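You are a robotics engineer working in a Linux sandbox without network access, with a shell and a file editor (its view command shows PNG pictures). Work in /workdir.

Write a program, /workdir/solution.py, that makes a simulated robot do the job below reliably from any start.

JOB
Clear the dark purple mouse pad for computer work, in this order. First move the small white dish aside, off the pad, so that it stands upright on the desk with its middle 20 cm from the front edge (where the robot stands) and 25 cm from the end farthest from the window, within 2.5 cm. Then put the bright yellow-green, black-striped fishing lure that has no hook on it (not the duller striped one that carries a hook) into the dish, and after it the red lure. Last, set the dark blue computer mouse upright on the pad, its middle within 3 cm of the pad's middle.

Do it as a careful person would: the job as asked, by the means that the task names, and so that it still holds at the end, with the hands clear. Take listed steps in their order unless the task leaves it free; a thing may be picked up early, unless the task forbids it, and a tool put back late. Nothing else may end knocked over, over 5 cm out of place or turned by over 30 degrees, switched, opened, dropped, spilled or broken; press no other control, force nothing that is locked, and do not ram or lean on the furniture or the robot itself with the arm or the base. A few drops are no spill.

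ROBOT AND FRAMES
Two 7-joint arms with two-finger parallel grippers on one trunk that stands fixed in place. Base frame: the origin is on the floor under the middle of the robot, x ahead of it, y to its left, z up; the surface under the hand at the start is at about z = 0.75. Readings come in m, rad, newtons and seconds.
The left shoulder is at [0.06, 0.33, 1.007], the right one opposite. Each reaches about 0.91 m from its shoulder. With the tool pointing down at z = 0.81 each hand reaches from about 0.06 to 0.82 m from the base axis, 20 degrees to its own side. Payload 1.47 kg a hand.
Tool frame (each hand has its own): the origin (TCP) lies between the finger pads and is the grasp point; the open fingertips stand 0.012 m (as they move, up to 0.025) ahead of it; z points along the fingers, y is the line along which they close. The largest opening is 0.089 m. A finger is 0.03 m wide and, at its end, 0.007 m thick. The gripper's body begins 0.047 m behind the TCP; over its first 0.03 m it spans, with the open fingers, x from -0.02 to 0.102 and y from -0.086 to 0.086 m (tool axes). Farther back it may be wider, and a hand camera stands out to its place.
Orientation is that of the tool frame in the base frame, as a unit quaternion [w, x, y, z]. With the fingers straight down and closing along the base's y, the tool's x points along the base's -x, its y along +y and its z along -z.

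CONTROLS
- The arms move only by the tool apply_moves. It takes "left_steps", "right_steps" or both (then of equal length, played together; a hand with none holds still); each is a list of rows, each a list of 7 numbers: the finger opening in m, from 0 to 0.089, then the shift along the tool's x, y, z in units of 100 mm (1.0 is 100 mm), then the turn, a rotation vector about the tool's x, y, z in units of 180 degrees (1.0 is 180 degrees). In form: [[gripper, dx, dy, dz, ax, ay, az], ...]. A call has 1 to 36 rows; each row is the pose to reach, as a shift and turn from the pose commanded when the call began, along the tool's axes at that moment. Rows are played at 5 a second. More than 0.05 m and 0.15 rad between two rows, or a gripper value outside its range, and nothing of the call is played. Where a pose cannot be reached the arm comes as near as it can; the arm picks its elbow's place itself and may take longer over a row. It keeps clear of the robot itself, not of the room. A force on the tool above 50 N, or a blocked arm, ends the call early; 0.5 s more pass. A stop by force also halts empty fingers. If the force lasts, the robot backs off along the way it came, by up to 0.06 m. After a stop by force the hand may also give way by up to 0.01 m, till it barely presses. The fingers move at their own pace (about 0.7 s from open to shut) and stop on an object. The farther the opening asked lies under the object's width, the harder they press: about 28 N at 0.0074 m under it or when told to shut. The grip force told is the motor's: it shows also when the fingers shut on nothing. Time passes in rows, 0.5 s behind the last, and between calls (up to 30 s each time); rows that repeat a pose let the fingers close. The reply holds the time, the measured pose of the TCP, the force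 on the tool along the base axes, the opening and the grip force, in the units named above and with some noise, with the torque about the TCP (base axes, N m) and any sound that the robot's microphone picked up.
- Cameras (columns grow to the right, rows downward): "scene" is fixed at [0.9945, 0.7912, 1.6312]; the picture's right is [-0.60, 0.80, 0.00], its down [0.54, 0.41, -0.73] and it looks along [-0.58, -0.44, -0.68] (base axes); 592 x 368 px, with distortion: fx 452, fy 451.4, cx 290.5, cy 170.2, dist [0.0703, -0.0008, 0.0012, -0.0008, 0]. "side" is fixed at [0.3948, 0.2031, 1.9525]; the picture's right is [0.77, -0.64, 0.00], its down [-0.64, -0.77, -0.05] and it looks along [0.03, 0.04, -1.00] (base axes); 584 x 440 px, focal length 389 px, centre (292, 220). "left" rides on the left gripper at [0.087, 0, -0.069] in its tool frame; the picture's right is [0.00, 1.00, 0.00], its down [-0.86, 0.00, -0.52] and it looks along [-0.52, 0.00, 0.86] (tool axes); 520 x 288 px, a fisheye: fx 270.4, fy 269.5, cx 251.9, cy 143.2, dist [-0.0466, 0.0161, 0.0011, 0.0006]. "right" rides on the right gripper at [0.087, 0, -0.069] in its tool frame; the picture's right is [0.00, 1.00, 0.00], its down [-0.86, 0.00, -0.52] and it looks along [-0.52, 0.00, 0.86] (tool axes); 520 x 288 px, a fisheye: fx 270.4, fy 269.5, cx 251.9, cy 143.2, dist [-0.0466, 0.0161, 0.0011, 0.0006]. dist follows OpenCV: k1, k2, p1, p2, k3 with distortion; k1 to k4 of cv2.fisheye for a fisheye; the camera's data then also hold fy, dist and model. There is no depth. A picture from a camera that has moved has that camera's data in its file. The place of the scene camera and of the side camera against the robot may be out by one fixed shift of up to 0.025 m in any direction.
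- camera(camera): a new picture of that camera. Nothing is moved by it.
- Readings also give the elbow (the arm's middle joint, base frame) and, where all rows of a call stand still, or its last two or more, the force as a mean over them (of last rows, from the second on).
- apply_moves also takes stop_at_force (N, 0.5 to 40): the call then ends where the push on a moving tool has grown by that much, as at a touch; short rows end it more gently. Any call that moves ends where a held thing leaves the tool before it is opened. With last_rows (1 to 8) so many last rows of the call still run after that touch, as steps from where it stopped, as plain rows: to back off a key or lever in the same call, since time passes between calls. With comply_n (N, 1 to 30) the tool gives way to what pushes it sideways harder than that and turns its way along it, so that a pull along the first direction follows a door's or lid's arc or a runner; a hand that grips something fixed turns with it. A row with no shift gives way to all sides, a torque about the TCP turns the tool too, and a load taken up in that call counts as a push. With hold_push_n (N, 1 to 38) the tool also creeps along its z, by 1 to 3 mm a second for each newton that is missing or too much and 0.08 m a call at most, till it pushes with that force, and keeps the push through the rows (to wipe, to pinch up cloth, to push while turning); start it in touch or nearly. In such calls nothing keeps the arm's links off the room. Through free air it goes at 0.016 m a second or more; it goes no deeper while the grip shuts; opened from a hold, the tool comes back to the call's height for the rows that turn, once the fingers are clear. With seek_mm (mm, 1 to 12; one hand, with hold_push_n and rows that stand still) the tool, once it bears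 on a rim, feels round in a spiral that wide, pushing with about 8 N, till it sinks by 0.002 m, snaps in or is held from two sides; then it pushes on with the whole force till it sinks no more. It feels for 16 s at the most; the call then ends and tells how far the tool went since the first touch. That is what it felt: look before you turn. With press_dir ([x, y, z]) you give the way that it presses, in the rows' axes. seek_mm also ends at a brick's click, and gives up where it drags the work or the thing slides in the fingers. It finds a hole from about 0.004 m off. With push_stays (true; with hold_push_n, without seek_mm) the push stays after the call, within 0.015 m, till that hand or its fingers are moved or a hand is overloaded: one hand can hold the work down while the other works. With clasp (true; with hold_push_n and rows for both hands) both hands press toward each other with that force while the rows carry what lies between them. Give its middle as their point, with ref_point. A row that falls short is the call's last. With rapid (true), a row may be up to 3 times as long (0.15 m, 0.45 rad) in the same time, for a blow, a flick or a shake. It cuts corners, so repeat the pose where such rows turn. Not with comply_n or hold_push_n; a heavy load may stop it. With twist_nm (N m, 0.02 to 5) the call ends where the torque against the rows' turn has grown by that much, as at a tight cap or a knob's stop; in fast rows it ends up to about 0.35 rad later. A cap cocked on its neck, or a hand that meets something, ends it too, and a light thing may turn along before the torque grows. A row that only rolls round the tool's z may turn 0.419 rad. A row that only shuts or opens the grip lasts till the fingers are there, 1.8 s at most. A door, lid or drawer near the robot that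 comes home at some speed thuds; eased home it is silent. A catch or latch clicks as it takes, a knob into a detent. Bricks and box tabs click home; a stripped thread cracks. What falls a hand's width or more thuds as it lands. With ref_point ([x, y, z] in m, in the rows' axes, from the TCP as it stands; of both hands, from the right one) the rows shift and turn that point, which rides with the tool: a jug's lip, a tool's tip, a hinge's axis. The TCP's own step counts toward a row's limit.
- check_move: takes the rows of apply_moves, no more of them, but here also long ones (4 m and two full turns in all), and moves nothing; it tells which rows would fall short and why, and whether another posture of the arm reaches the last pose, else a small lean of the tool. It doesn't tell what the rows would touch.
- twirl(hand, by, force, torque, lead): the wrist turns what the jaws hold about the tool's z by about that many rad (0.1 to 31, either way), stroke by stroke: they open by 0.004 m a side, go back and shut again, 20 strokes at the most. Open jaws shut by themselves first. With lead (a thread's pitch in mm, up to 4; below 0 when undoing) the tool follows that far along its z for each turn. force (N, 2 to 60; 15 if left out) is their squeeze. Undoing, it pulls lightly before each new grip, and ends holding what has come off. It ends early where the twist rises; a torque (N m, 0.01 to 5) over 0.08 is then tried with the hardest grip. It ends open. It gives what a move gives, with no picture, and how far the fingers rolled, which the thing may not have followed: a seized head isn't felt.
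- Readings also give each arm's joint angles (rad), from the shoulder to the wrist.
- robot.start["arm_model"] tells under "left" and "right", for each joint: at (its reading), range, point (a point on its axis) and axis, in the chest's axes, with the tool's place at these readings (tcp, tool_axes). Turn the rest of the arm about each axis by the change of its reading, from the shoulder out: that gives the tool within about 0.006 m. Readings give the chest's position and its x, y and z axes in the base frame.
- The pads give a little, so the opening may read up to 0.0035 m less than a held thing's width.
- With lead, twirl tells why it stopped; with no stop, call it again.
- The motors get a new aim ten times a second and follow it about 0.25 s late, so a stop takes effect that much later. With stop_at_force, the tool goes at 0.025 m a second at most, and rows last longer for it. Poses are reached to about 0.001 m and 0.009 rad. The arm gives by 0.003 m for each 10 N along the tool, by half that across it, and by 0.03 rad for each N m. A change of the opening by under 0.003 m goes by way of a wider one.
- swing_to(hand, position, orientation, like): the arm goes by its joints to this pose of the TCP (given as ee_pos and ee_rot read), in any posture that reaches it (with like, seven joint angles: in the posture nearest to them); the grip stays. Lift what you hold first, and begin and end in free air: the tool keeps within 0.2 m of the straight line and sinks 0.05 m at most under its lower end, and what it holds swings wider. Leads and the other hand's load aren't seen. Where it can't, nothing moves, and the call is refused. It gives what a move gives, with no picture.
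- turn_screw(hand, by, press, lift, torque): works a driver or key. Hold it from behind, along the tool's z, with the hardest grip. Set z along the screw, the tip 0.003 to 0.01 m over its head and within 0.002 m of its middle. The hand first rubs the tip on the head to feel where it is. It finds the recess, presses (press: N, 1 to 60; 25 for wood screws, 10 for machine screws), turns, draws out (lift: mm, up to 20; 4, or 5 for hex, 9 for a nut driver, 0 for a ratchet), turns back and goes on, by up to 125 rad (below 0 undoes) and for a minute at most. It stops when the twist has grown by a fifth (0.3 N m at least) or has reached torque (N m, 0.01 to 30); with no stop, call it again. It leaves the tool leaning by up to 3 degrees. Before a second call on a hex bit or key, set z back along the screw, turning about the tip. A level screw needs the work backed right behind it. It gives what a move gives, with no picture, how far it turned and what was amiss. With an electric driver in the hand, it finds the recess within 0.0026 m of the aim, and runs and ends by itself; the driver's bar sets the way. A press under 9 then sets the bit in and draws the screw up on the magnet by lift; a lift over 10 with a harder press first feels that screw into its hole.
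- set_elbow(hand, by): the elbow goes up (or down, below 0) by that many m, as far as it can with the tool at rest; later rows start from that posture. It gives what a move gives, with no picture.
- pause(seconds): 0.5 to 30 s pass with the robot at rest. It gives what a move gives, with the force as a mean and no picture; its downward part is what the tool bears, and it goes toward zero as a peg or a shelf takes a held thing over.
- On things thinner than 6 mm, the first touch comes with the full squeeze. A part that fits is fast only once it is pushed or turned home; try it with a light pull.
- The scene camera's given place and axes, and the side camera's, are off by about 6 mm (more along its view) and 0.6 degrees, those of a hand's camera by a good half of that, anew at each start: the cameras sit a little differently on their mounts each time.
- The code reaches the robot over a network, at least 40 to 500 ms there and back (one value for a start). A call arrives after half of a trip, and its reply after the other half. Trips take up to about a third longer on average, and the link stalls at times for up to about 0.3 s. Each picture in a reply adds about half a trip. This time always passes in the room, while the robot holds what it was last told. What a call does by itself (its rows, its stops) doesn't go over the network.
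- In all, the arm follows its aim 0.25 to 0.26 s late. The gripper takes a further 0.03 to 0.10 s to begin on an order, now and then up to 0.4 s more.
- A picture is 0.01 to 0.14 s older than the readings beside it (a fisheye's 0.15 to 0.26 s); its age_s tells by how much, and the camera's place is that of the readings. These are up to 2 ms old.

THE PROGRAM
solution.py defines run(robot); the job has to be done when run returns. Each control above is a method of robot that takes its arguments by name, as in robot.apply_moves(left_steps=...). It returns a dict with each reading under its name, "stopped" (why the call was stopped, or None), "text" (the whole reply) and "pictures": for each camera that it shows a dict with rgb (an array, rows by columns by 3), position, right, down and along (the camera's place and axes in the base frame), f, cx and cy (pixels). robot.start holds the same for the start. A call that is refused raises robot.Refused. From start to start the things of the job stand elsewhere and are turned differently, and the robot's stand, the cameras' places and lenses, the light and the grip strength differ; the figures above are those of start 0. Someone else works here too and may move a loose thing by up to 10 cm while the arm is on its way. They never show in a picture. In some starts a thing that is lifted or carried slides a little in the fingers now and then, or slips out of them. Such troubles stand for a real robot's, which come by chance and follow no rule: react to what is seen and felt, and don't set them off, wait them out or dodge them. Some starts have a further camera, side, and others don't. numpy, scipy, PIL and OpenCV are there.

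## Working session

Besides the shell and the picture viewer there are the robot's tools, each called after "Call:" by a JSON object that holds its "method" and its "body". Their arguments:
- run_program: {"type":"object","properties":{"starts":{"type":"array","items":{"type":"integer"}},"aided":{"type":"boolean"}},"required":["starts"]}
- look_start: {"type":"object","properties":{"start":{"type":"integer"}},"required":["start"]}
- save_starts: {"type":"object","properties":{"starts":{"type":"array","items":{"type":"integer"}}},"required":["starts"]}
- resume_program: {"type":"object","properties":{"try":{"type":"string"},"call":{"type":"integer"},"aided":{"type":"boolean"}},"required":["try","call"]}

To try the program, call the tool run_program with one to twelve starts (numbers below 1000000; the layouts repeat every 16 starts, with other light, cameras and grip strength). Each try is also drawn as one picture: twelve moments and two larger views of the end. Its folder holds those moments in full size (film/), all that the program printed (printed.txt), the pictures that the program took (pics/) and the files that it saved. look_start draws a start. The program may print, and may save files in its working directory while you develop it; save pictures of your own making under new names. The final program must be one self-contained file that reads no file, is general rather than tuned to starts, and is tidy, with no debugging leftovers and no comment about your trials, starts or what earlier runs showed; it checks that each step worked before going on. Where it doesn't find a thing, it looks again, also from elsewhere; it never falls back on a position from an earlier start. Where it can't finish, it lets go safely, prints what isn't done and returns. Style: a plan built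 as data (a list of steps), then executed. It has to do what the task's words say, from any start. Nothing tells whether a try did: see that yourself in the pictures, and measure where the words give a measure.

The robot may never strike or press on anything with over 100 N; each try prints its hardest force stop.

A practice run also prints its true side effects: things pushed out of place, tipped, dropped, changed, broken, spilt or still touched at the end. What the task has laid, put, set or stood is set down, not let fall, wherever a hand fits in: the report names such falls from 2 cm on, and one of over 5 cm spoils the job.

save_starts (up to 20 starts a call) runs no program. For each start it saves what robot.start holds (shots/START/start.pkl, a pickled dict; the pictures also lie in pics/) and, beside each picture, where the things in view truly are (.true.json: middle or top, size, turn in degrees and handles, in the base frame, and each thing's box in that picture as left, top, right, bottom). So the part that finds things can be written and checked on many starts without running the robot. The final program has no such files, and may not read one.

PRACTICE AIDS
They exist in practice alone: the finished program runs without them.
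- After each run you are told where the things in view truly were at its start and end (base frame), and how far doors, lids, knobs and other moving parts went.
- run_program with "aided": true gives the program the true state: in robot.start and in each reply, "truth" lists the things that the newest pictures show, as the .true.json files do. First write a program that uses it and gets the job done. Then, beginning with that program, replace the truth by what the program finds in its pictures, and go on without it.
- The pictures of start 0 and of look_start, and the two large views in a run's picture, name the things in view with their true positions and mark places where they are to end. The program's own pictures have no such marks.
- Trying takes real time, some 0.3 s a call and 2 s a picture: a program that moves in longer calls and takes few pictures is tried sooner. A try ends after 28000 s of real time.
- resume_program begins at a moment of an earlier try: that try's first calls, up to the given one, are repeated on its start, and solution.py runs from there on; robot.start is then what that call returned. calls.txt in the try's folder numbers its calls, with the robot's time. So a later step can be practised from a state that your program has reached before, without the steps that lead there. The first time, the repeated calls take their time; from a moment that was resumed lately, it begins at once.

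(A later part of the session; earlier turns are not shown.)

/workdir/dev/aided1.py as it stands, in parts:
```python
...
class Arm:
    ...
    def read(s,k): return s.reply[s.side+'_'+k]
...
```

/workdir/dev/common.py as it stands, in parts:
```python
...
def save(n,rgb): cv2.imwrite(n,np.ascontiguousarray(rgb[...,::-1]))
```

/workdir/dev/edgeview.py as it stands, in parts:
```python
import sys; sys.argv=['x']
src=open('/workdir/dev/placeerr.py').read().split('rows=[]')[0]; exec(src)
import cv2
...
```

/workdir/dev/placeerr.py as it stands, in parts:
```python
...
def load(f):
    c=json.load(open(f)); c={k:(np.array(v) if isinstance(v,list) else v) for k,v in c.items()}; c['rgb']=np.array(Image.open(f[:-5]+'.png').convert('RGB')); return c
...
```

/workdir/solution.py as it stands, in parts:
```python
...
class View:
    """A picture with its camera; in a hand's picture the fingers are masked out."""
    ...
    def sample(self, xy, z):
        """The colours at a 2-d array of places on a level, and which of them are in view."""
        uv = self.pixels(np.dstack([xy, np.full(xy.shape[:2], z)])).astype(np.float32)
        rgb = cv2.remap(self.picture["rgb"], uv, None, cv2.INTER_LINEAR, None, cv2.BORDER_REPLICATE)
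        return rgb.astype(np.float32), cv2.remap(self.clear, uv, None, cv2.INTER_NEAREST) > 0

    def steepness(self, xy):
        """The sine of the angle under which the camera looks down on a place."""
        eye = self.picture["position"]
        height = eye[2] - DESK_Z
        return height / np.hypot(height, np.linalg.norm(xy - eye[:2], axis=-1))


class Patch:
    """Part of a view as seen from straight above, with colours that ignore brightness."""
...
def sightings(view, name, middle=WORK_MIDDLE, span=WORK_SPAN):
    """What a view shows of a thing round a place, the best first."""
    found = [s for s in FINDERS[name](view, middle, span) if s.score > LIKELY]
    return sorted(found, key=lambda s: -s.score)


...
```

View /workdir/dev/a.png

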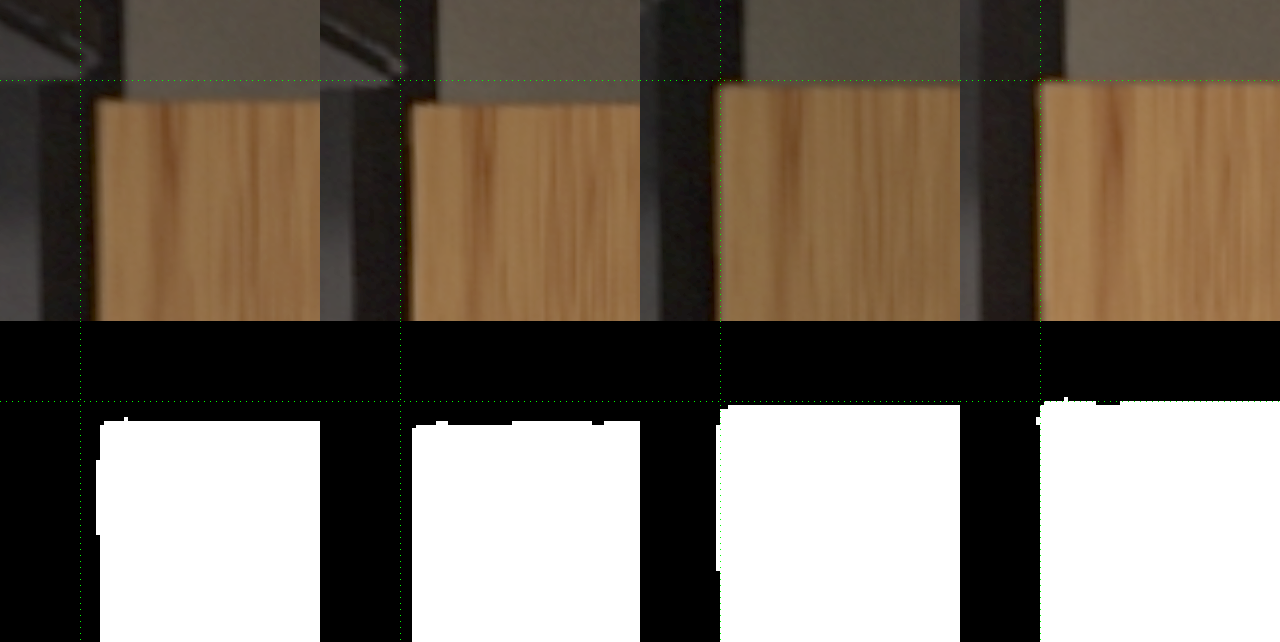

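Call:
{"method": "run_program", "body": {"starts": [5009,5010,5011,5012,5013,5014,5015,5016], "aided": false}}

```text
start 5009: the program ran to its end; ended at 254 s after 108 calls; force stops 0; side effects: none; picture: runs/026_start5009/film.png
truly, at the start (base frame, m): trinket dish middle [0.71, 0.055, 0.765], turned -90.0 degrees; desk front top [0.335, 0.22, 0.75], turned -90.0 degrees; lime lure middle [0.436, 0.326, 0.756], turned -79.0 degrees; red lure middle [0.596, -0.331, 0.756], turned 32.0 degrees; computer mouse middle [0.32, 0.076, 0.769], turned 122.0 degrees; mouse pad middle [0.71, 0.055, 0.751], turned -91.0 degrees; scale hook middle [0.531, 0.217, 0.757], turned to -0.1 degrees (shut -100.0, open 100.0); battery lid middle [0.6, 0.215, 0.778], turned to -0.0 degrees (shut 0.0, open 120.0); scroll wheel middle [0.299, 0.063, 0.771], turned to 0.0 degrees (shut 0.0, open 360.0); scale unit button middle [0.648, 0.197, 0.78], slid to -0.0 (shut 0.0, open 0.002); scale zero button middle [0.648, 0.215, 0.78], slid to -0.0 (shut 0.0, open 0.002); scale power button middle [0.649, 0.232, 0.78], slid to -0.0 (shut 0.0, open 0.002); fish scale middle [0.655, 0.215, 0.764], turned -91.0 degrees; small link pack middle [0.667, 0.365, 0.754], turned -77.0 degrees; pliers middle [0.743, -0.302, 0.758], turned -82.0 degrees; link pack lid middle [0.703, 0.371, 0.76], turned to -0.0 degrees (shut 0.0, open 170.0)
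truly, at the end (base frame, m): trinket dish middle [0.41, -0.146, 0.762], turned -90.0 degrees; desk front top [0.335, 0.22, 0.75], turned -90.0 degrees; lime lure middle [0.391, -0.146, 0.769], turned -68.0 degrees; red lure middle [0.426, -0.136, 0.765], turned 108.0 degrees; computer mouse middle [0.708, 0.059, 0.771], turned 121.0 degrees; mouse pad middle [0.71, 0.055, 0.751], turned -91.0 degrees
truly, parts that move: scale hook turns from -100 (shut) to 100 (open) degrees: -0.1 at the start, -0.1 to -0.1 on the way, -0.1 at the end; battery lid turns from 0 (shut) to 120 (open) degrees: -0 at the start, -0 to -0 on the way, -0 at the end; scroll wheel turns from 0 (shut) to 360 (open) degrees: 0 at the start, 0 to 0 on the way, -0 at the end; scale unit button slides from 0 (shut) to 2 (open) mm: -0 at the start, -0 to -0 on the way, -0 at the end; scale zero button slides from 0 (shut) to 2 (open) mm: -0 at the start, -0 to -0 on the way, -0 at the end; scale power button slides from 0 (shut) to 2 (open) mm: -0 at the start, -0 to -0 on the way, -0 at the end; link pack lid turns from 0 (shut) to 170 (open) degrees: -0 at the start, -0 to -0 on the way, -0 at the end; load stem slides from -1 (shut) to 6 (open) mm: -0 at the start, -0 to -0 on the way, -0 at the end
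dish -> place on the desk: done
yellow-green lure -> dish: done
red lure -> dish: done
mouse -> pad: done

start 5010: the program ran to its end; ended at 237 s after 108 calls; force stops 0; side effects: none; picture: runs/026_start5010/film.png
truly, at the start (base frame, m): trinket dish middle [0.71, 0.105, 0.765], turned -90.0 degrees; desk front top [0.335, 0.27, 0.75], turned -90.0 degrees; lime lure middle [0.231, 0.193, 0.756], turned -135.0 degrees; red lure middle [0.599, -0.093, 0.756], turned -128.0 degrees; computer mouse middle [0.35, 0.097, 0.769], turned -100.0 degrees; mouse pad middle [0.71, 0.105, 0.751], turned -91.0 degrees; battery lid middle [0.6, 0.265, 0.778], turned to -0.0 degrees (shut 0.0, open 120.0); battery lid catch middle [0.586, 0.251, 0.778], turned to -0.0 degrees (shut 0.0, open 30.0); scale power button middle [0.649, 0.282, 0.78], slid to -0.0 (shut 0.0, open 0.002); scale zero button middle [0.648, 0.265, 0.78], slid to -0.0 (shut 0.0, open 0.002); scale unit button middle [0.648, 0.247, 0.78], slid to -0.0 (shut 0.0, open 0.002); load stem middle [0.568, 0.266, 0.764], slid to -0.0 (shut -0.001, open 0.006); scale ring middle [0.557, 0.266, 0.764], turned to 15.1 degrees (shut -100.0, open 100.0); fish scale middle [0.655, 0.265, 0.764], turned -91.0 degrees; scale hook middle [0.531, 0.267, 0.757], turned to -0.1 degrees (shut -100.0, open 100.0); pliers middle [0.743, -0.252, 0.758], turned -82.0 degrees
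truly, at the end (base frame, m): trinket dish middle [0.409, -0.098, 0.762], turned -80.0 degrees; desk front top [0.335, 0.27, 0.75], turned -90.0 degrees; lime lure middle [0.401, -0.089, 0.769], turned -133.0 degrees; red lure middle [0.421, -0.116, 0.765], turned -135.0 degrees; computer mouse middle [0.71, 0.105, 0.771], turned -105.0 degrees; mouse pad middle [0.71, 0.105, 0.751], turned -91.0 degrees
truly, parts that move: battery lid turns from 0 (shut) to 120 (open) degrees: -0 at the start, -0 to -0 on the way, -0 at the end; battery lid catch turns from 0 (shut) to 30 (open) degrees: -0 at the start, -0 to -0 on the way, -0 at the end; scale power button slides from 0 (shut) to 2 (open) mm: -0 at the start, -0 to -0 on the way, -0 at the end; scale zero button slides from 0 (shut) to 2 (open) mm: -0 at the start, -0 to -0 on the way, -0 at the end; scale unit button slides from 0 (shut) to 2 (open) mm: -0 at the start, -0 to -0 on the way, -0 at the end; load stem slides from -1 (shut) to 6 (open) mm: -0 at the start, -0 to -0 on the way, -0 at the end; scale ring turns from -100 (shut) to 100 (open) degrees: 15.1 at the start, 15.1 to 15.1 on the way, 15.1 at the end; scale hook turns from -100 (shut) to 100 (open) degrees: -0.1 at the start, -0.1 to -0.1 on the way, -0.1 at the end
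dish -> place on the desk: done
yellow-green lure -> dish: done
red lure -> dish: done
mouse -> pad: done

start 5011: the program ran to its end; ended at 225 s after 110 calls; force stops 0; side effects: none; picture: runs/026_start5011/film.png
truly, at the start (base frame, m): trinket dish middle [0.71, 0.155, 0.765], turned -90.0 degrees; desk front top [0.335, 0.32, 0.75], turned -90.0 degrees; lime lure middle [0.262, 0.102, 0.756], turned -176.0 degrees; red lure middle [0.542, -0.127, 0.756], turned 16.0 degrees; computer mouse middle [0.42, 0.3, 0.769], turned 106.0 degrees; mouse pad middle [0.71, 0.155, 0.751], turned -91.0 degrees; scroll wheel middle [0.397, 0.293, 0.771], turned to 0.0 degrees (shut 0.0, open 360.0); scale hook middle [0.531, 0.317, 0.757], turned to -0.1 degrees (shut -100.0, open 100.0); pliers middle [0.743, -0.202, 0.758], turned -82.0 degrees; battery lid middle [0.6, 0.315, 0.778], turned to -0.0 degrees (shut 0.0, open 120.0); scale unit button middle [0.648, 0.297, 0.78], slid to -0.0 (shut 0.0, open 0.002); scale zero button middle [0.648, 0.315, 0.78], slid to -0.0 (shut 0.0, open 0.002); scale power button middle [0.649, 0.332, 0.78], slid to -0.0 (shut 0.0, open 0.002); tackle box catch middle [0.802, -0.19, 0.779], turned to -0.0 degrees (shut 0.0, open 30.0); fish scale middle [0.655, 0.315, 0.764], turned -91.0 degrees
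truly, at the end (base frame, m): trinket dish middle [0.406, -0.056, 0.762], turned -78.0 degrees; desk front top [0.335, 0.32, 0.75], turned -90.0 degrees; lime lure middle [0.405, -0.046, 0.768], turned -161.0 degrees; red lure middle [0.415, -0.074, 0.765], turned 17.0 degrees; computer mouse middle [0.709, 0.155, 0.771], turned 103.0 degrees; mouse pad middle [0.71, 0.155, 0.751], turned -91.0 degrees
truly, parts that move: scroll wheel turns from 0 (shut) to 360 (open) degrees: 0 at the start, 0 to 0 on the way, -0 at the end; scale hook turns from -100 (shut) to 100 (open) degrees: -0.1 at the start, -0.1 to -0.1 on the way, -0.1 at the end; battery lid turns from 0 (shut) to 120 (open) degrees: -0 at the start, -0 to -0 on the way, -0 at the end; scale unit button slides from 0 (shut) to 2 (open) mm: -0 at the start, -0 to -0 on the way, -0 at the end; scale zero button slides from 0 (shut) to 2 (open) mm: -0 at the start, -0 to -0 on the way, -0 at the end; scale power button slides from 0 (shut) to 2 (open) mm: -0 at the start, -0 to -0 on the way, -0 at the end; tackle box catch turns from 0 (shut) to 30 (open) degrees: -0 at the start, -0 to -0 on the way, -0 at the end; link pack lid turns from 0 (shut) to 170 (open) degrees: -0 at the start, -0 to -0 on the way, -0 at the end
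dish -> place on the desk: done
yellow-green lure -> dish: done
red lure -> dish: done
mouse -> pad: done

start 5012: the program ran to its end; ended at 256 s after 107 calls; force stops 0; side effects: none; picture: runs/026_start5012/film.png
truly, at the start (base frame, m): trinket dish middle [0.71, 0.055, 0.765], turned -90.0 degrees; desk front top [0.335, 0.22, 0.75], turned -90.0 degrees; lime lure middle [0.24, 0.044, 0.756], turned 11.0 degrees; red lure middle [0.533, -0.211, 0.756], turned 131.0 degrees; computer mouse middle [0.453, 0.083, 0.769], turned -57.0 degrees; mouse pad middle [0.71, 0.055, 0.751], turned -91.0 degrees; pliers middle [0.743, -0.302, 0.758], turned -82.0 degrees; scroll wheel middle [0.474, 0.096, 0.771], turned to 0.0 degrees (shut 0.0, open 360.0); tackle box catch middle [0.802, -0.29, 0.779], turned to -0.0 degrees (shut 0.0, open 30.0); scale hook middle [0.531, 0.217, 0.757], turned to -0.1 degrees (shut -100.0, open 100.0); scale ring middle [0.557, 0.216, 0.764], turned to 15.1 degrees (shut -100.0, open 100.0); load stem middle [0.568, 0.216, 0.764], slid to -0.0 (shut -0.001, open 0.006); battery lid middle [0.6, 0.215, 0.778], turned to -0.0 degrees (shut 0.0, open 120.0); scale unit button middle [0.648, 0.197, 0.78], slid to -0.0 (shut 0.0, open 0.002); scale zero button middle [0.648, 0.215, 0.78], slid to -0.0 (shut 0.0, open 0.002); scale power button middle [0.649, 0.232, 0.78], slid to -0.0 (shut 0.0, open 0.002)
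truly, at the end (base frame, m): trinket dish middle [0.401, -0.138, 0.762], turned -88.0 degrees; desk front top [0.335, 0.22, 0.75], turned -90.0 degrees; lime lure middle [0.401, -0.151, 0.769], turned 14.0 degrees; red lure middle [0.39, -0.118, 0.766], turned -161.0 degrees; computer mouse middle [0.708, 0.056, 0.771], turned -61.0 degrees; mouse pad middle [0.71, 0.055, 0.751], turned -91.0 degrees
truly, parts that move: scroll wheel turns from 0 (shut) to 360 (open) degrees: 0 at the start, 0 to 0 on the way, -0 at the end; tackle box catch turns from 0 (shut) to 30 (open) degrees: -0 at the start, -0 to -0 on the way, -0 at the end; scale hook turns from -100 (shut) to 100 (open) degrees: -0.1 at the start, -0.1 to -0.1 on the way, -0.1 at the end; scale ring turns from -100 (shut) to 100 (open) degrees: 15.1 at the start, 15.1 to 15.1 on the way, 15.1 at the end; load stem slides from -1 (shut) to 6 (open) mm: -0 at the start, -0 to -0 on the way, -0 at the end; battery lid turns from 0 (shut) to 120 (open) degrees: -0 at the start, -0 to -0 on the way, -0 at the end; scale unit button slides from 0 (shut) to 2 (open) mm: -0 at the start, -0 to -0 on the way, -0 at the end; scale zero button slides from 0 (shut) to 2 (open) mm: -0 at the start, -0 to -0 on the way, -0 at the end
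dish -> place on the desk: done
yellow-green lure -> dish: done
red lure -> dish: done
mouse -> pad: done

start 5013: the program ran to its end; ended at 244 s after 113 calls; force stops 0; side effects: none; picture: runs/026_start5013/film.png
truly, at the start (base frame, m): trinket dish middle [0.71, 0.155, 0.765], turned -90.0 degrees; desk front top [0.335, 0.32, 0.75], turned -90.0 degrees; lime lure middle [0.309, 0.326, 0.756], turned 128.0 degrees; red lure middle [0.534, -0.118, 0.756], turned 86.0 degrees; computer mouse middle [0.412, 0.36, 0.769], turned 106.0 degrees; mouse pad middle [0.71, 0.155, 0.751], turned -91.0 degrees; scroll wheel middle [0.388, 0.353, 0.771], turned to 0.0 degrees (shut 0.0, open 360.0); battery lid middle [0.6, 0.315, 0.778], turned to -0.0 degrees (shut 0.0, open 120.0); scale hook middle [0.531, 0.317, 0.757], turned to -0.1 degrees (shut -100.0, open 100.0); scale power button middle [0.649, 0.332, 0.78], slid to -0.0 (shut 0.0, open 0.002); scale zero button middle [0.648, 0.315, 0.78], slid to -0.0 (shut 0.0, open 0.002); scale unit button middle [0.648, 0.297, 0.78], slid to -0.0 (shut 0.0, open 0.002); shad lure middle [0.634, 0.531, 0.757], turned -99.0 degrees; fish scale middle [0.655, 0.315, 0.764], turned -91.0 degrees; small link pack middle [0.667, 0.465, 0.754], turned -77.0 degrees; link pack lid middle [0.703, 0.471, 0.76], turned to -0.0 degrees (shut 0.0, open 170.0)
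truly, at the end (base frame, m): trinket dish middle [0.405, -0.053, 0.762], turned -105.0 degrees; desk front top [0.335, 0.32, 0.75], turned -90.0 degrees; lime lure middle [0.417, -0.041, 0.77], turned 138.0 degrees; red lure middle [0.395, -0.062, 0.764], turned 143.0 degrees; computer mouse middle [0.711, 0.157, 0.771], turned 104.0 degrees; mouse pad middle [0.71, 0.155, 0.751], turned -91.0 degrees
truly, parts that move: scroll wheel turns from 0 (shut) to 360 (open) degrees: 0 at the start, 0 to 0 on the way, 0 at the end; battery lid turns from 0 (shut) to 120 (open) degrees: -0 at the start, -0 to -0 on the way, -0 at the end; scale hook turns from -100 (shut) to 100 (open) degrees: -0.1 at the start, -0.1 to -0.1 on the way, -0.1 at the end; scale power button slides from 0 (shut) to 2 (open) mm: -0 at the start, -0 to -0 on the way, -0 at the end; scale zero button slides from 0 (shut) to 2 (open) mm: -0 at the start, -0 to -0 on the way, -0 at the end; scale unit button slides from 0 (shut) to 2 (open) mm: -0 at the start, -0 to -0 on the way, -0 at the end; link pack lid turns from 0 (shut) to 170 (open) degrees: -0 at the start, -0 to -0 on the way, -0 at the end; load stem slides from -1 (shut) to 6 (open) mm: -0 at the start, -0 to -0 on the way, -0 at the end
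dish -> place on the desk: done
yellow-green lure -> dish: done
red lure -> dish: done
mouse -> pad: done

start 5014: the program ran to its end; ended at 242 s after 108 calls; force stops 0; side effects: none; picture: runs/026_start5014/film.png
truly, at the start (base frame, m): trinket dish middle [0.71, 0.055, 0.765], turned -90.0 degrees; desk front top [0.335, 0.22, 0.75], turned -90.0 degrees; lime lure middle [0.26, 0.082, 0.756], turned -62.0 degrees; red lure middle [0.686, -0.123, 0.756], turned 93.0 degrees; computer mouse middle [0.268, -0.05, 0.769], turned -78.0 degrees; mouse pad middle [0.71, 0.055, 0.751], turned -91.0 degrees; scale hook middle [0.531, 0.217, 0.757], turned to -0.1 degrees (shut -100.0, open 100.0); battery lid middle [0.6, 0.215, 0.778], turned to -0.0 degrees (shut 0.0, open 120.0); scroll wheel middle [0.292, -0.045, 0.771], turned to 0.0 degrees (shut 0.0, open 360.0); scale unit button middle [0.648, 0.197, 0.78], slid to -0.0 (shut 0.0, open 0.002); scale zero button middle [0.648, 0.215, 0.78], slid to -0.0 (shut 0.0, open 0.002); scale power button middle [0.649, 0.232, 0.78], slid to -0.0 (shut 0.0, open 0.002); fish scale middle [0.655, 0.215, 0.764], turned -91.0 degrees; small link pack middle [0.667, 0.365, 0.754], turned -77.0 degrees; pliers middle [0.743, -0.302, 0.758], turned -82.0 degrees; link pack lid middle [0.703, 0.371, 0.76], turned to -0.0 degrees (shut 0.0, open 170.0)
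truly, at the end (base frame, m): trinket dish middle [0.405, -0.15, 0.762], turned -88.0 degrees; desk front top [0.335, 0.22, 0.75], turned -90.0 degrees; lime lure middle [0.389, -0.162, 0.77], turned -50.0 degrees; red lure middle [0.419, -0.138, 0.764], turned 122.0 degrees; computer mouse middle [0.709, 0.052, 0.771], turned -64.0 degrees; mouse pad middle [0.71, 0.056, 0.751], turned -91.0 degrees
truly, parts that move: scale hook turns from -100 (shut) to 100 (open) degrees: -0.1 at the start, -0.1 to -0.1 on the way, -0.1 at the end; battery lid turns from 0 (shut) to 120 (open) degrees: -0 at the start, -0 to -0 on the way, -0 at the end; scroll wheel turns from 0 (shut) to 360 (open) degrees: 0 at the start, 0 to 0 on the way, 0 at the end; scale unit button slides from 0 (shut) to 2 (open) mm: -0 at the start, -0 to -0 on the way, -0 at the end; scale zero button slides from 0 (shut) to 2 (open) mm: -0 at the start, -0 to -0 on the way, -0 at the end; scale power button slides from 0 (shut) to 2 (open) mm: -0 at the start, -0 to -0 on the way, -0 at the end; link pack lid turns from 0 (shut) to 170 (open) degrees: -0 at the start, -0 to -0 on the way, -0 at the end; load stem slides from -1 (shut) to 6 (open) mm: -0 at the start, -0 to -0 on the way, -0 at the end
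dish -> place on the desk: done
yellow-green lure -> dish: done
red lure -> dish: done
mouse -> pad: done

start 5015: the program ran to its end; ended at 237 s after 108 calls; force stops 0; side effects: none; picture: runs/026_start5015/film.png
truly, at the start (base frame, m): trinket dish middle [0.71, 0.105, 0.765], turned -90.0 degrees; desk front top [0.335, 0.27, 0.75], turned -90.0 degrees; lime lure middle [0.254, 0.266, 0.756], turned -40.0 degrees; red lure middle [0.502, -0.064, 0.756], turned -90.0 degrees; computer mouse middle [0.331, 0.07, 0.769], turned 17.0 degrees; mouse pad middle [0.71, 0.105, 0.751], turned -91.0 degrees; scale hook middle [0.531, 0.267, 0.757], turned to -0.1 degrees (shut -100.0, open 100.0); battery lid middle [0.6, 0.265, 0.778], turned to -0.0 degrees (shut 0.0, open 120.0); scale unit button middle [0.648, 0.247, 0.78], slid to -0.0 (shut 0.0, open 0.002); scale zero button middle [0.648, 0.265, 0.78], slid to -0.0 (shut 0.0, open 0.002); scale power button middle [0.649, 0.282, 0.78], slid to -0.0 (shut 0.0, open 0.002); scroll wheel middle [0.324, 0.093, 0.771], turned to 0.0 degrees (shut 0.0, open 360.0); fish scale middle [0.655, 0.265, 0.764], turned -91.0 degrees; treble hook middle [0.608, 0.446, 0.757], turned 175.0 degrees; pliers middle [0.743, -0.252, 0.758], turned -82.0 degrees; small link pack middle [0.667, 0.415, 0.754], turned -77.0 degrees
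truly, at the end (base frame, m): trinket dish middle [0.408, -0.097, 0.762], turned -106.0 degrees; desk front top [0.335, 0.27, 0.75], turned -90.0 degrees; lime lure middle [0.395, -0.088, 0.769], turned -117.0 degrees; red lure middle [0.423, -0.107, 0.764], turned -119.0 degrees; computer mouse middle [0.712, 0.104, 0.771], turned 46.0 degrees; mouse pad middle [0.71, 0.105, 0.751], turned -91.0 degrees
truly, parts that move: scale hook turns from -100 (shut) to 100 (open) degrees: -0.1 at the start, -0.1 to -0.1 on the way, -0.1 at the end; battery lid turns from 0 (shut) to 120 (open) degrees: -0 at the start, -0 to -0 on the way, -0 at the end; scale unit button slides from 0 (shut) to 2 (open) mm: -0 at the start, -0 to -0 on the way, -0 at the end; scale zero button slides from 0 (shut) to 2 (open) mm: -0 at the start, -0 to -0 on the way, -0 at the end; scale power button slides from 0 (shut) to 2 (open) mm: -0 at the start, -0 to -0 on the way, -0 at the end; scroll wheel turns from 0 (shut) to 360 (open) degrees: 0 at the start, 0 to 0 on the way, 0 at the end; tackle box catch turns from 0 (shut) to 30 (open) degrees: -0 at the start, -0 to -0 on the way, -0 at the end; link pack lid turns from 0 (shut) to 170 (open) degrees: -0 at the start, -0 to -0 on the way, -0 at the end
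dish -> place on the desk: done
yellow-green lure -> dish: done
red lure -> dish: done
mouse -> pad: done

start 5016: the program ran to its end; ended at 220 s after 108 calls; force stops 0; side effects: none; picture: runs/026_start5016/film.png
truly, at the start (base frame, m): trinket dish middle [0.71, 0.105, 0.765], turned -90.0 degrees; desk front top [0.335, 0.27, 0.75], turned -90.0 degrees; lime lure middle [0.424, 0.188, 0.756], turned 158.0 degrees; red lure middle [0.594, -0.246, 0.756], turned 109.0 degrees; computer mouse middle [0.349, 0.065, 0.769], turned 153.0 degrees; mouse pad middle [0.71, 0.105, 0.751], turned -91.0 degrees; scale hook middle [0.531, 0.267, 0.757], turned to -0.1 degrees (shut -100.0, open 100.0); battery lid middle [0.6, 0.265, 0.778], turned to -0.0 degrees (shut 0.0, open 120.0); scale unit button middle [0.648, 0.247, 0.78], slid to -0.0 (shut 0.0, open 0.002); scale zero button middle [0.648, 0.265, 0.78], slid to -0.0 (shut 0.0, open 0.002); scale power button middle [0.649, 0.282, 0.78], slid to -0.0 (shut 0.0, open 0.002); fish scale middle [0.655, 0.265, 0.764], turned -91.0 degrees; scroll wheel middle [0.338, 0.044, 0.771], turned to 0.0 degrees (shut 0.0, open 360.0); small link pack middle [0.667, 0.415, 0.754], turned -77.0 degrees; treble hook middle [0.601, 0.496, 0.757], turned 170.0 degrees; link pack lid middle [0.703, 0.421, 0.76], turned to -0.0 degrees (shut 0.0, open 170.0)
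truly, at the end (base frame, m): trinket dish middle [0.402, -0.102, 0.762], turned -78.0 degrees; desk front top [0.335, 0.27, 0.75], turned -90.0 degrees; lime lure middle [0.41, -0.09, 0.769], turned 156.0 degrees; red lure middle [0.391, -0.117, 0.764], turned 154.0 degrees; computer mouse middle [0.709, 0.107, 0.771], turned 120.0 degrees; mouse pad middle [0.71, 0.105, 0.751], turned -91.0 degrees
truly, parts that move: scale hook turns from -100 (shut) to 100 (open) degrees: -0.1 at the start, -0.1 to -0.1 on the way, -0.1 at the end; battery lid turns from 0 (shut) to 120 (open) degrees: -0 at the start, -0 to -0 on the way, -0 at the end; scale unit button slides from 0 (shut) to 2 (open) mm: -0 at the start, -0 to -0 on the way, -0 at the end; scale zero button slides from 0 (shut) to 2 (open) mm: -0 at the start, -0 to -0 on the way, -0 at the end; scale power button slides from 0 (shut) to 2 (open) mm: -0 at the start, -0 to -0 on the way, -0 at the end; scroll wheel turns from 0 (shut) to 360 (open) degrees: 0 at the start, 0 to 0 on the way, 0 at the end; link pack lid turns from 0 (shut) to 170 (open) degrees: -0 at the start, -0 to -0 on the way, -0 at the end; load stem slides from -1 (shut) to 6 (open) mm: -0 at the start, -0 to -0 on the way, -0 at the end
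dish -> place on the desk: done
yellow-green lure -> dish: done
red lure -> dish: done
mouse -> pad: done
```

```bash
cd /workdir; cmp solution.py dev/final_v1.py && cmp solution.py runs/026_start5016/solution.py && echo same; grep -n "open(\|pickle\|truth\|import os" solution.py; grep -H "Trying\|NOT DONE\|Giving" runs/02[3-6]_start*/printed.txt | sed 's/runs\///; s/\/printed.txt//' | cut -c1-110; cat > dev/endview.py <<'E'
src=open('/workdir/dev/placeerr.py').read().split('rows=[]')[0]; exec(src)
import cv2
tiles=[]
for d in sorted(glob.glob('/workdir/runs/02[3-6]_start*')):
    fs=sorted(glob.glob(d+'/pics/*.json'))[::-1][:7]; pair=[]
    for name,z in ((S.DISH,.768),(S.MOUSE,.77)):
        best=None
        for f in fs:
            v=S.View(load(f))
            for s in S.sightings(v,name)[:1]:
                st=float(v.steepness(s.xy))
                if s.score>1 and (best is None or st>best[0]+.02): best=(st,v,s)
        _,v,s=best; p=S.Patch(v,s.xy,.07,z,.14/156); rgb,_=v.sample(p.xy,z)
        pair.append(cv2.resize(np.uint8(255*(rgb/255)**.75),(156,156)))
    t=np.hstack(pair); cv2.putText(t,d.split('start')[1],(2,12),0,.45,(0,255,0),1); tiles.append(t)
Image.fromarray(np.vstack([np.hstack(tiles[i:i+4]) for i in range(0,32,4)])).save('/workdir/dev/a.png')
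E
python3 dev/endview.py
```

```text
same
023_start209:Trying anew: the mouse is no longer seen as it lay.
023_start209:Trying anew: stopped in row 6 (right hand): the held thing left the tool; the commanded pose is n
023_start210:Trying anew: stopped in row 14 (left hand): the held thing left the tool; the commanded pose is n
023_start211:Trying anew: the mouse is no longer seen as it lay.
023_start212:Trying anew: the mouse is no longer seen as it lay.
023_start213:Trying anew: the mouse is no longer seen as it lay.
023_start214:Trying anew: stopped in row 6 (right hand): the held thing left the tool; the commanded pose is n
023_start215:Trying anew: stopped in row 16 (left hand): the held thing left the tool; the commanded pose is n
024_start217:Trying anew: the mouse is no longer seen as it lay.
024_start221:Trying anew: the mouse is no longer seen as it lay.
024_start222:Trying anew: the jaws did not close on the dish.
025_start3002:Trying anew: stopped in row 8 (right hand): the held thing left the tool; the commanded pose is 
025_start3008:Trying anew: stopped in row 17 (right hand): the held thing left the tool; the commanded pose is
025_start3008:Trying anew: stopped in row 8 (left hand): the held thing left the tool; the commanded pose is n
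025_start3008:Trying anew: stopped in row 14 (left hand): the held thing left the tool; the commanded pose is 
```

View /workdir/dev/a.png

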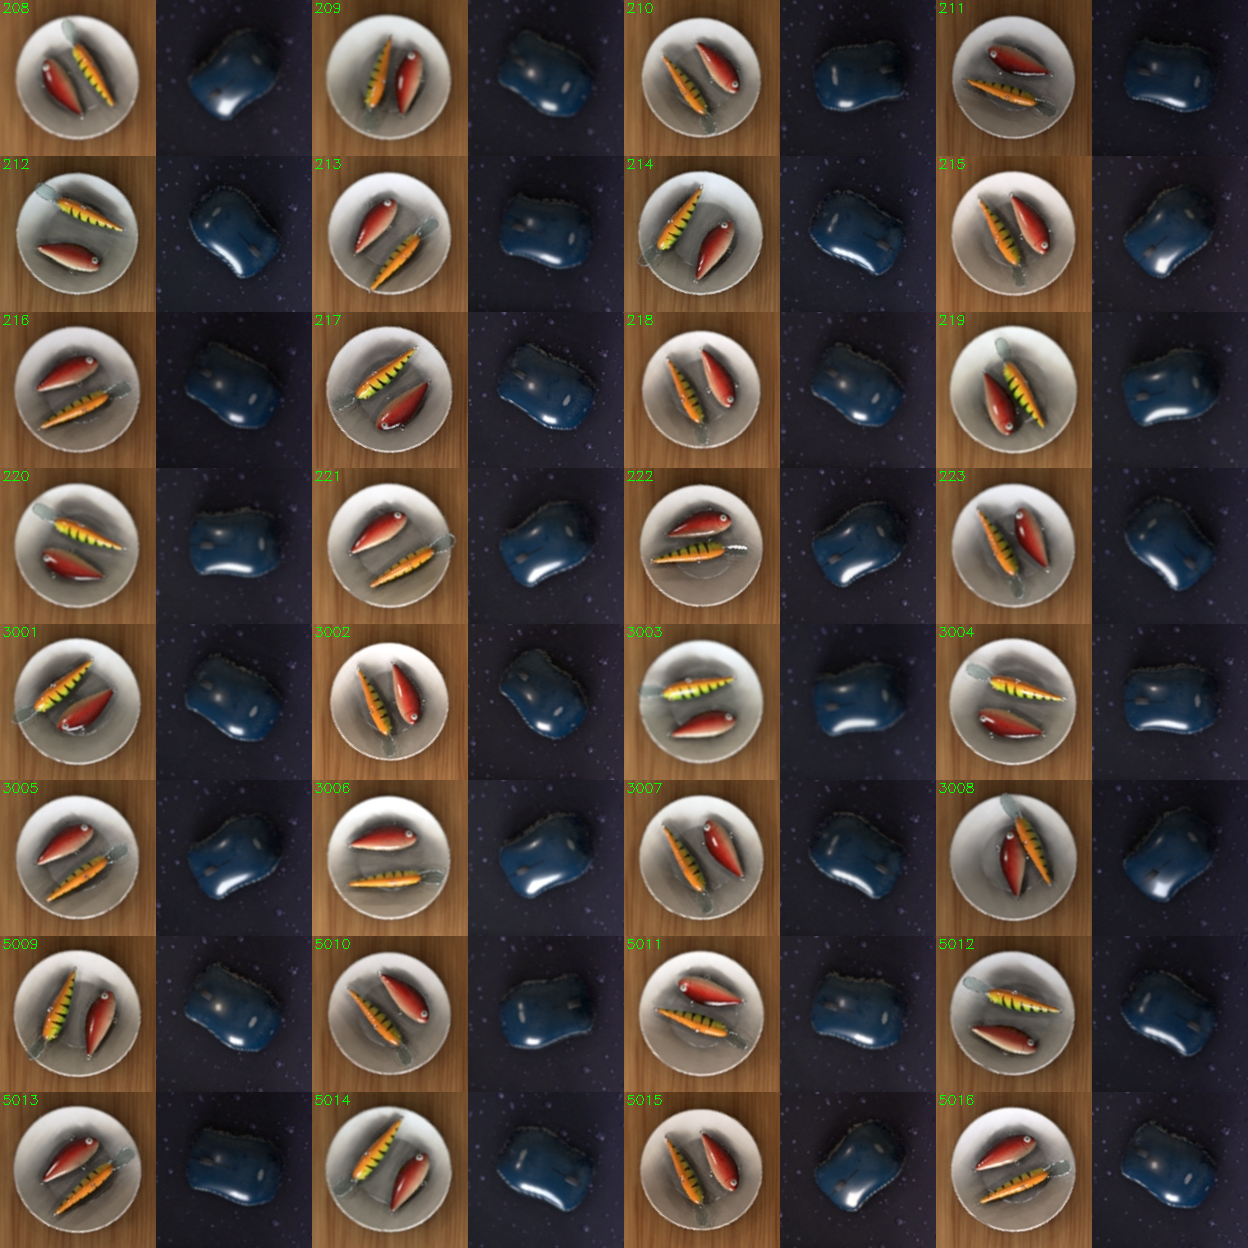

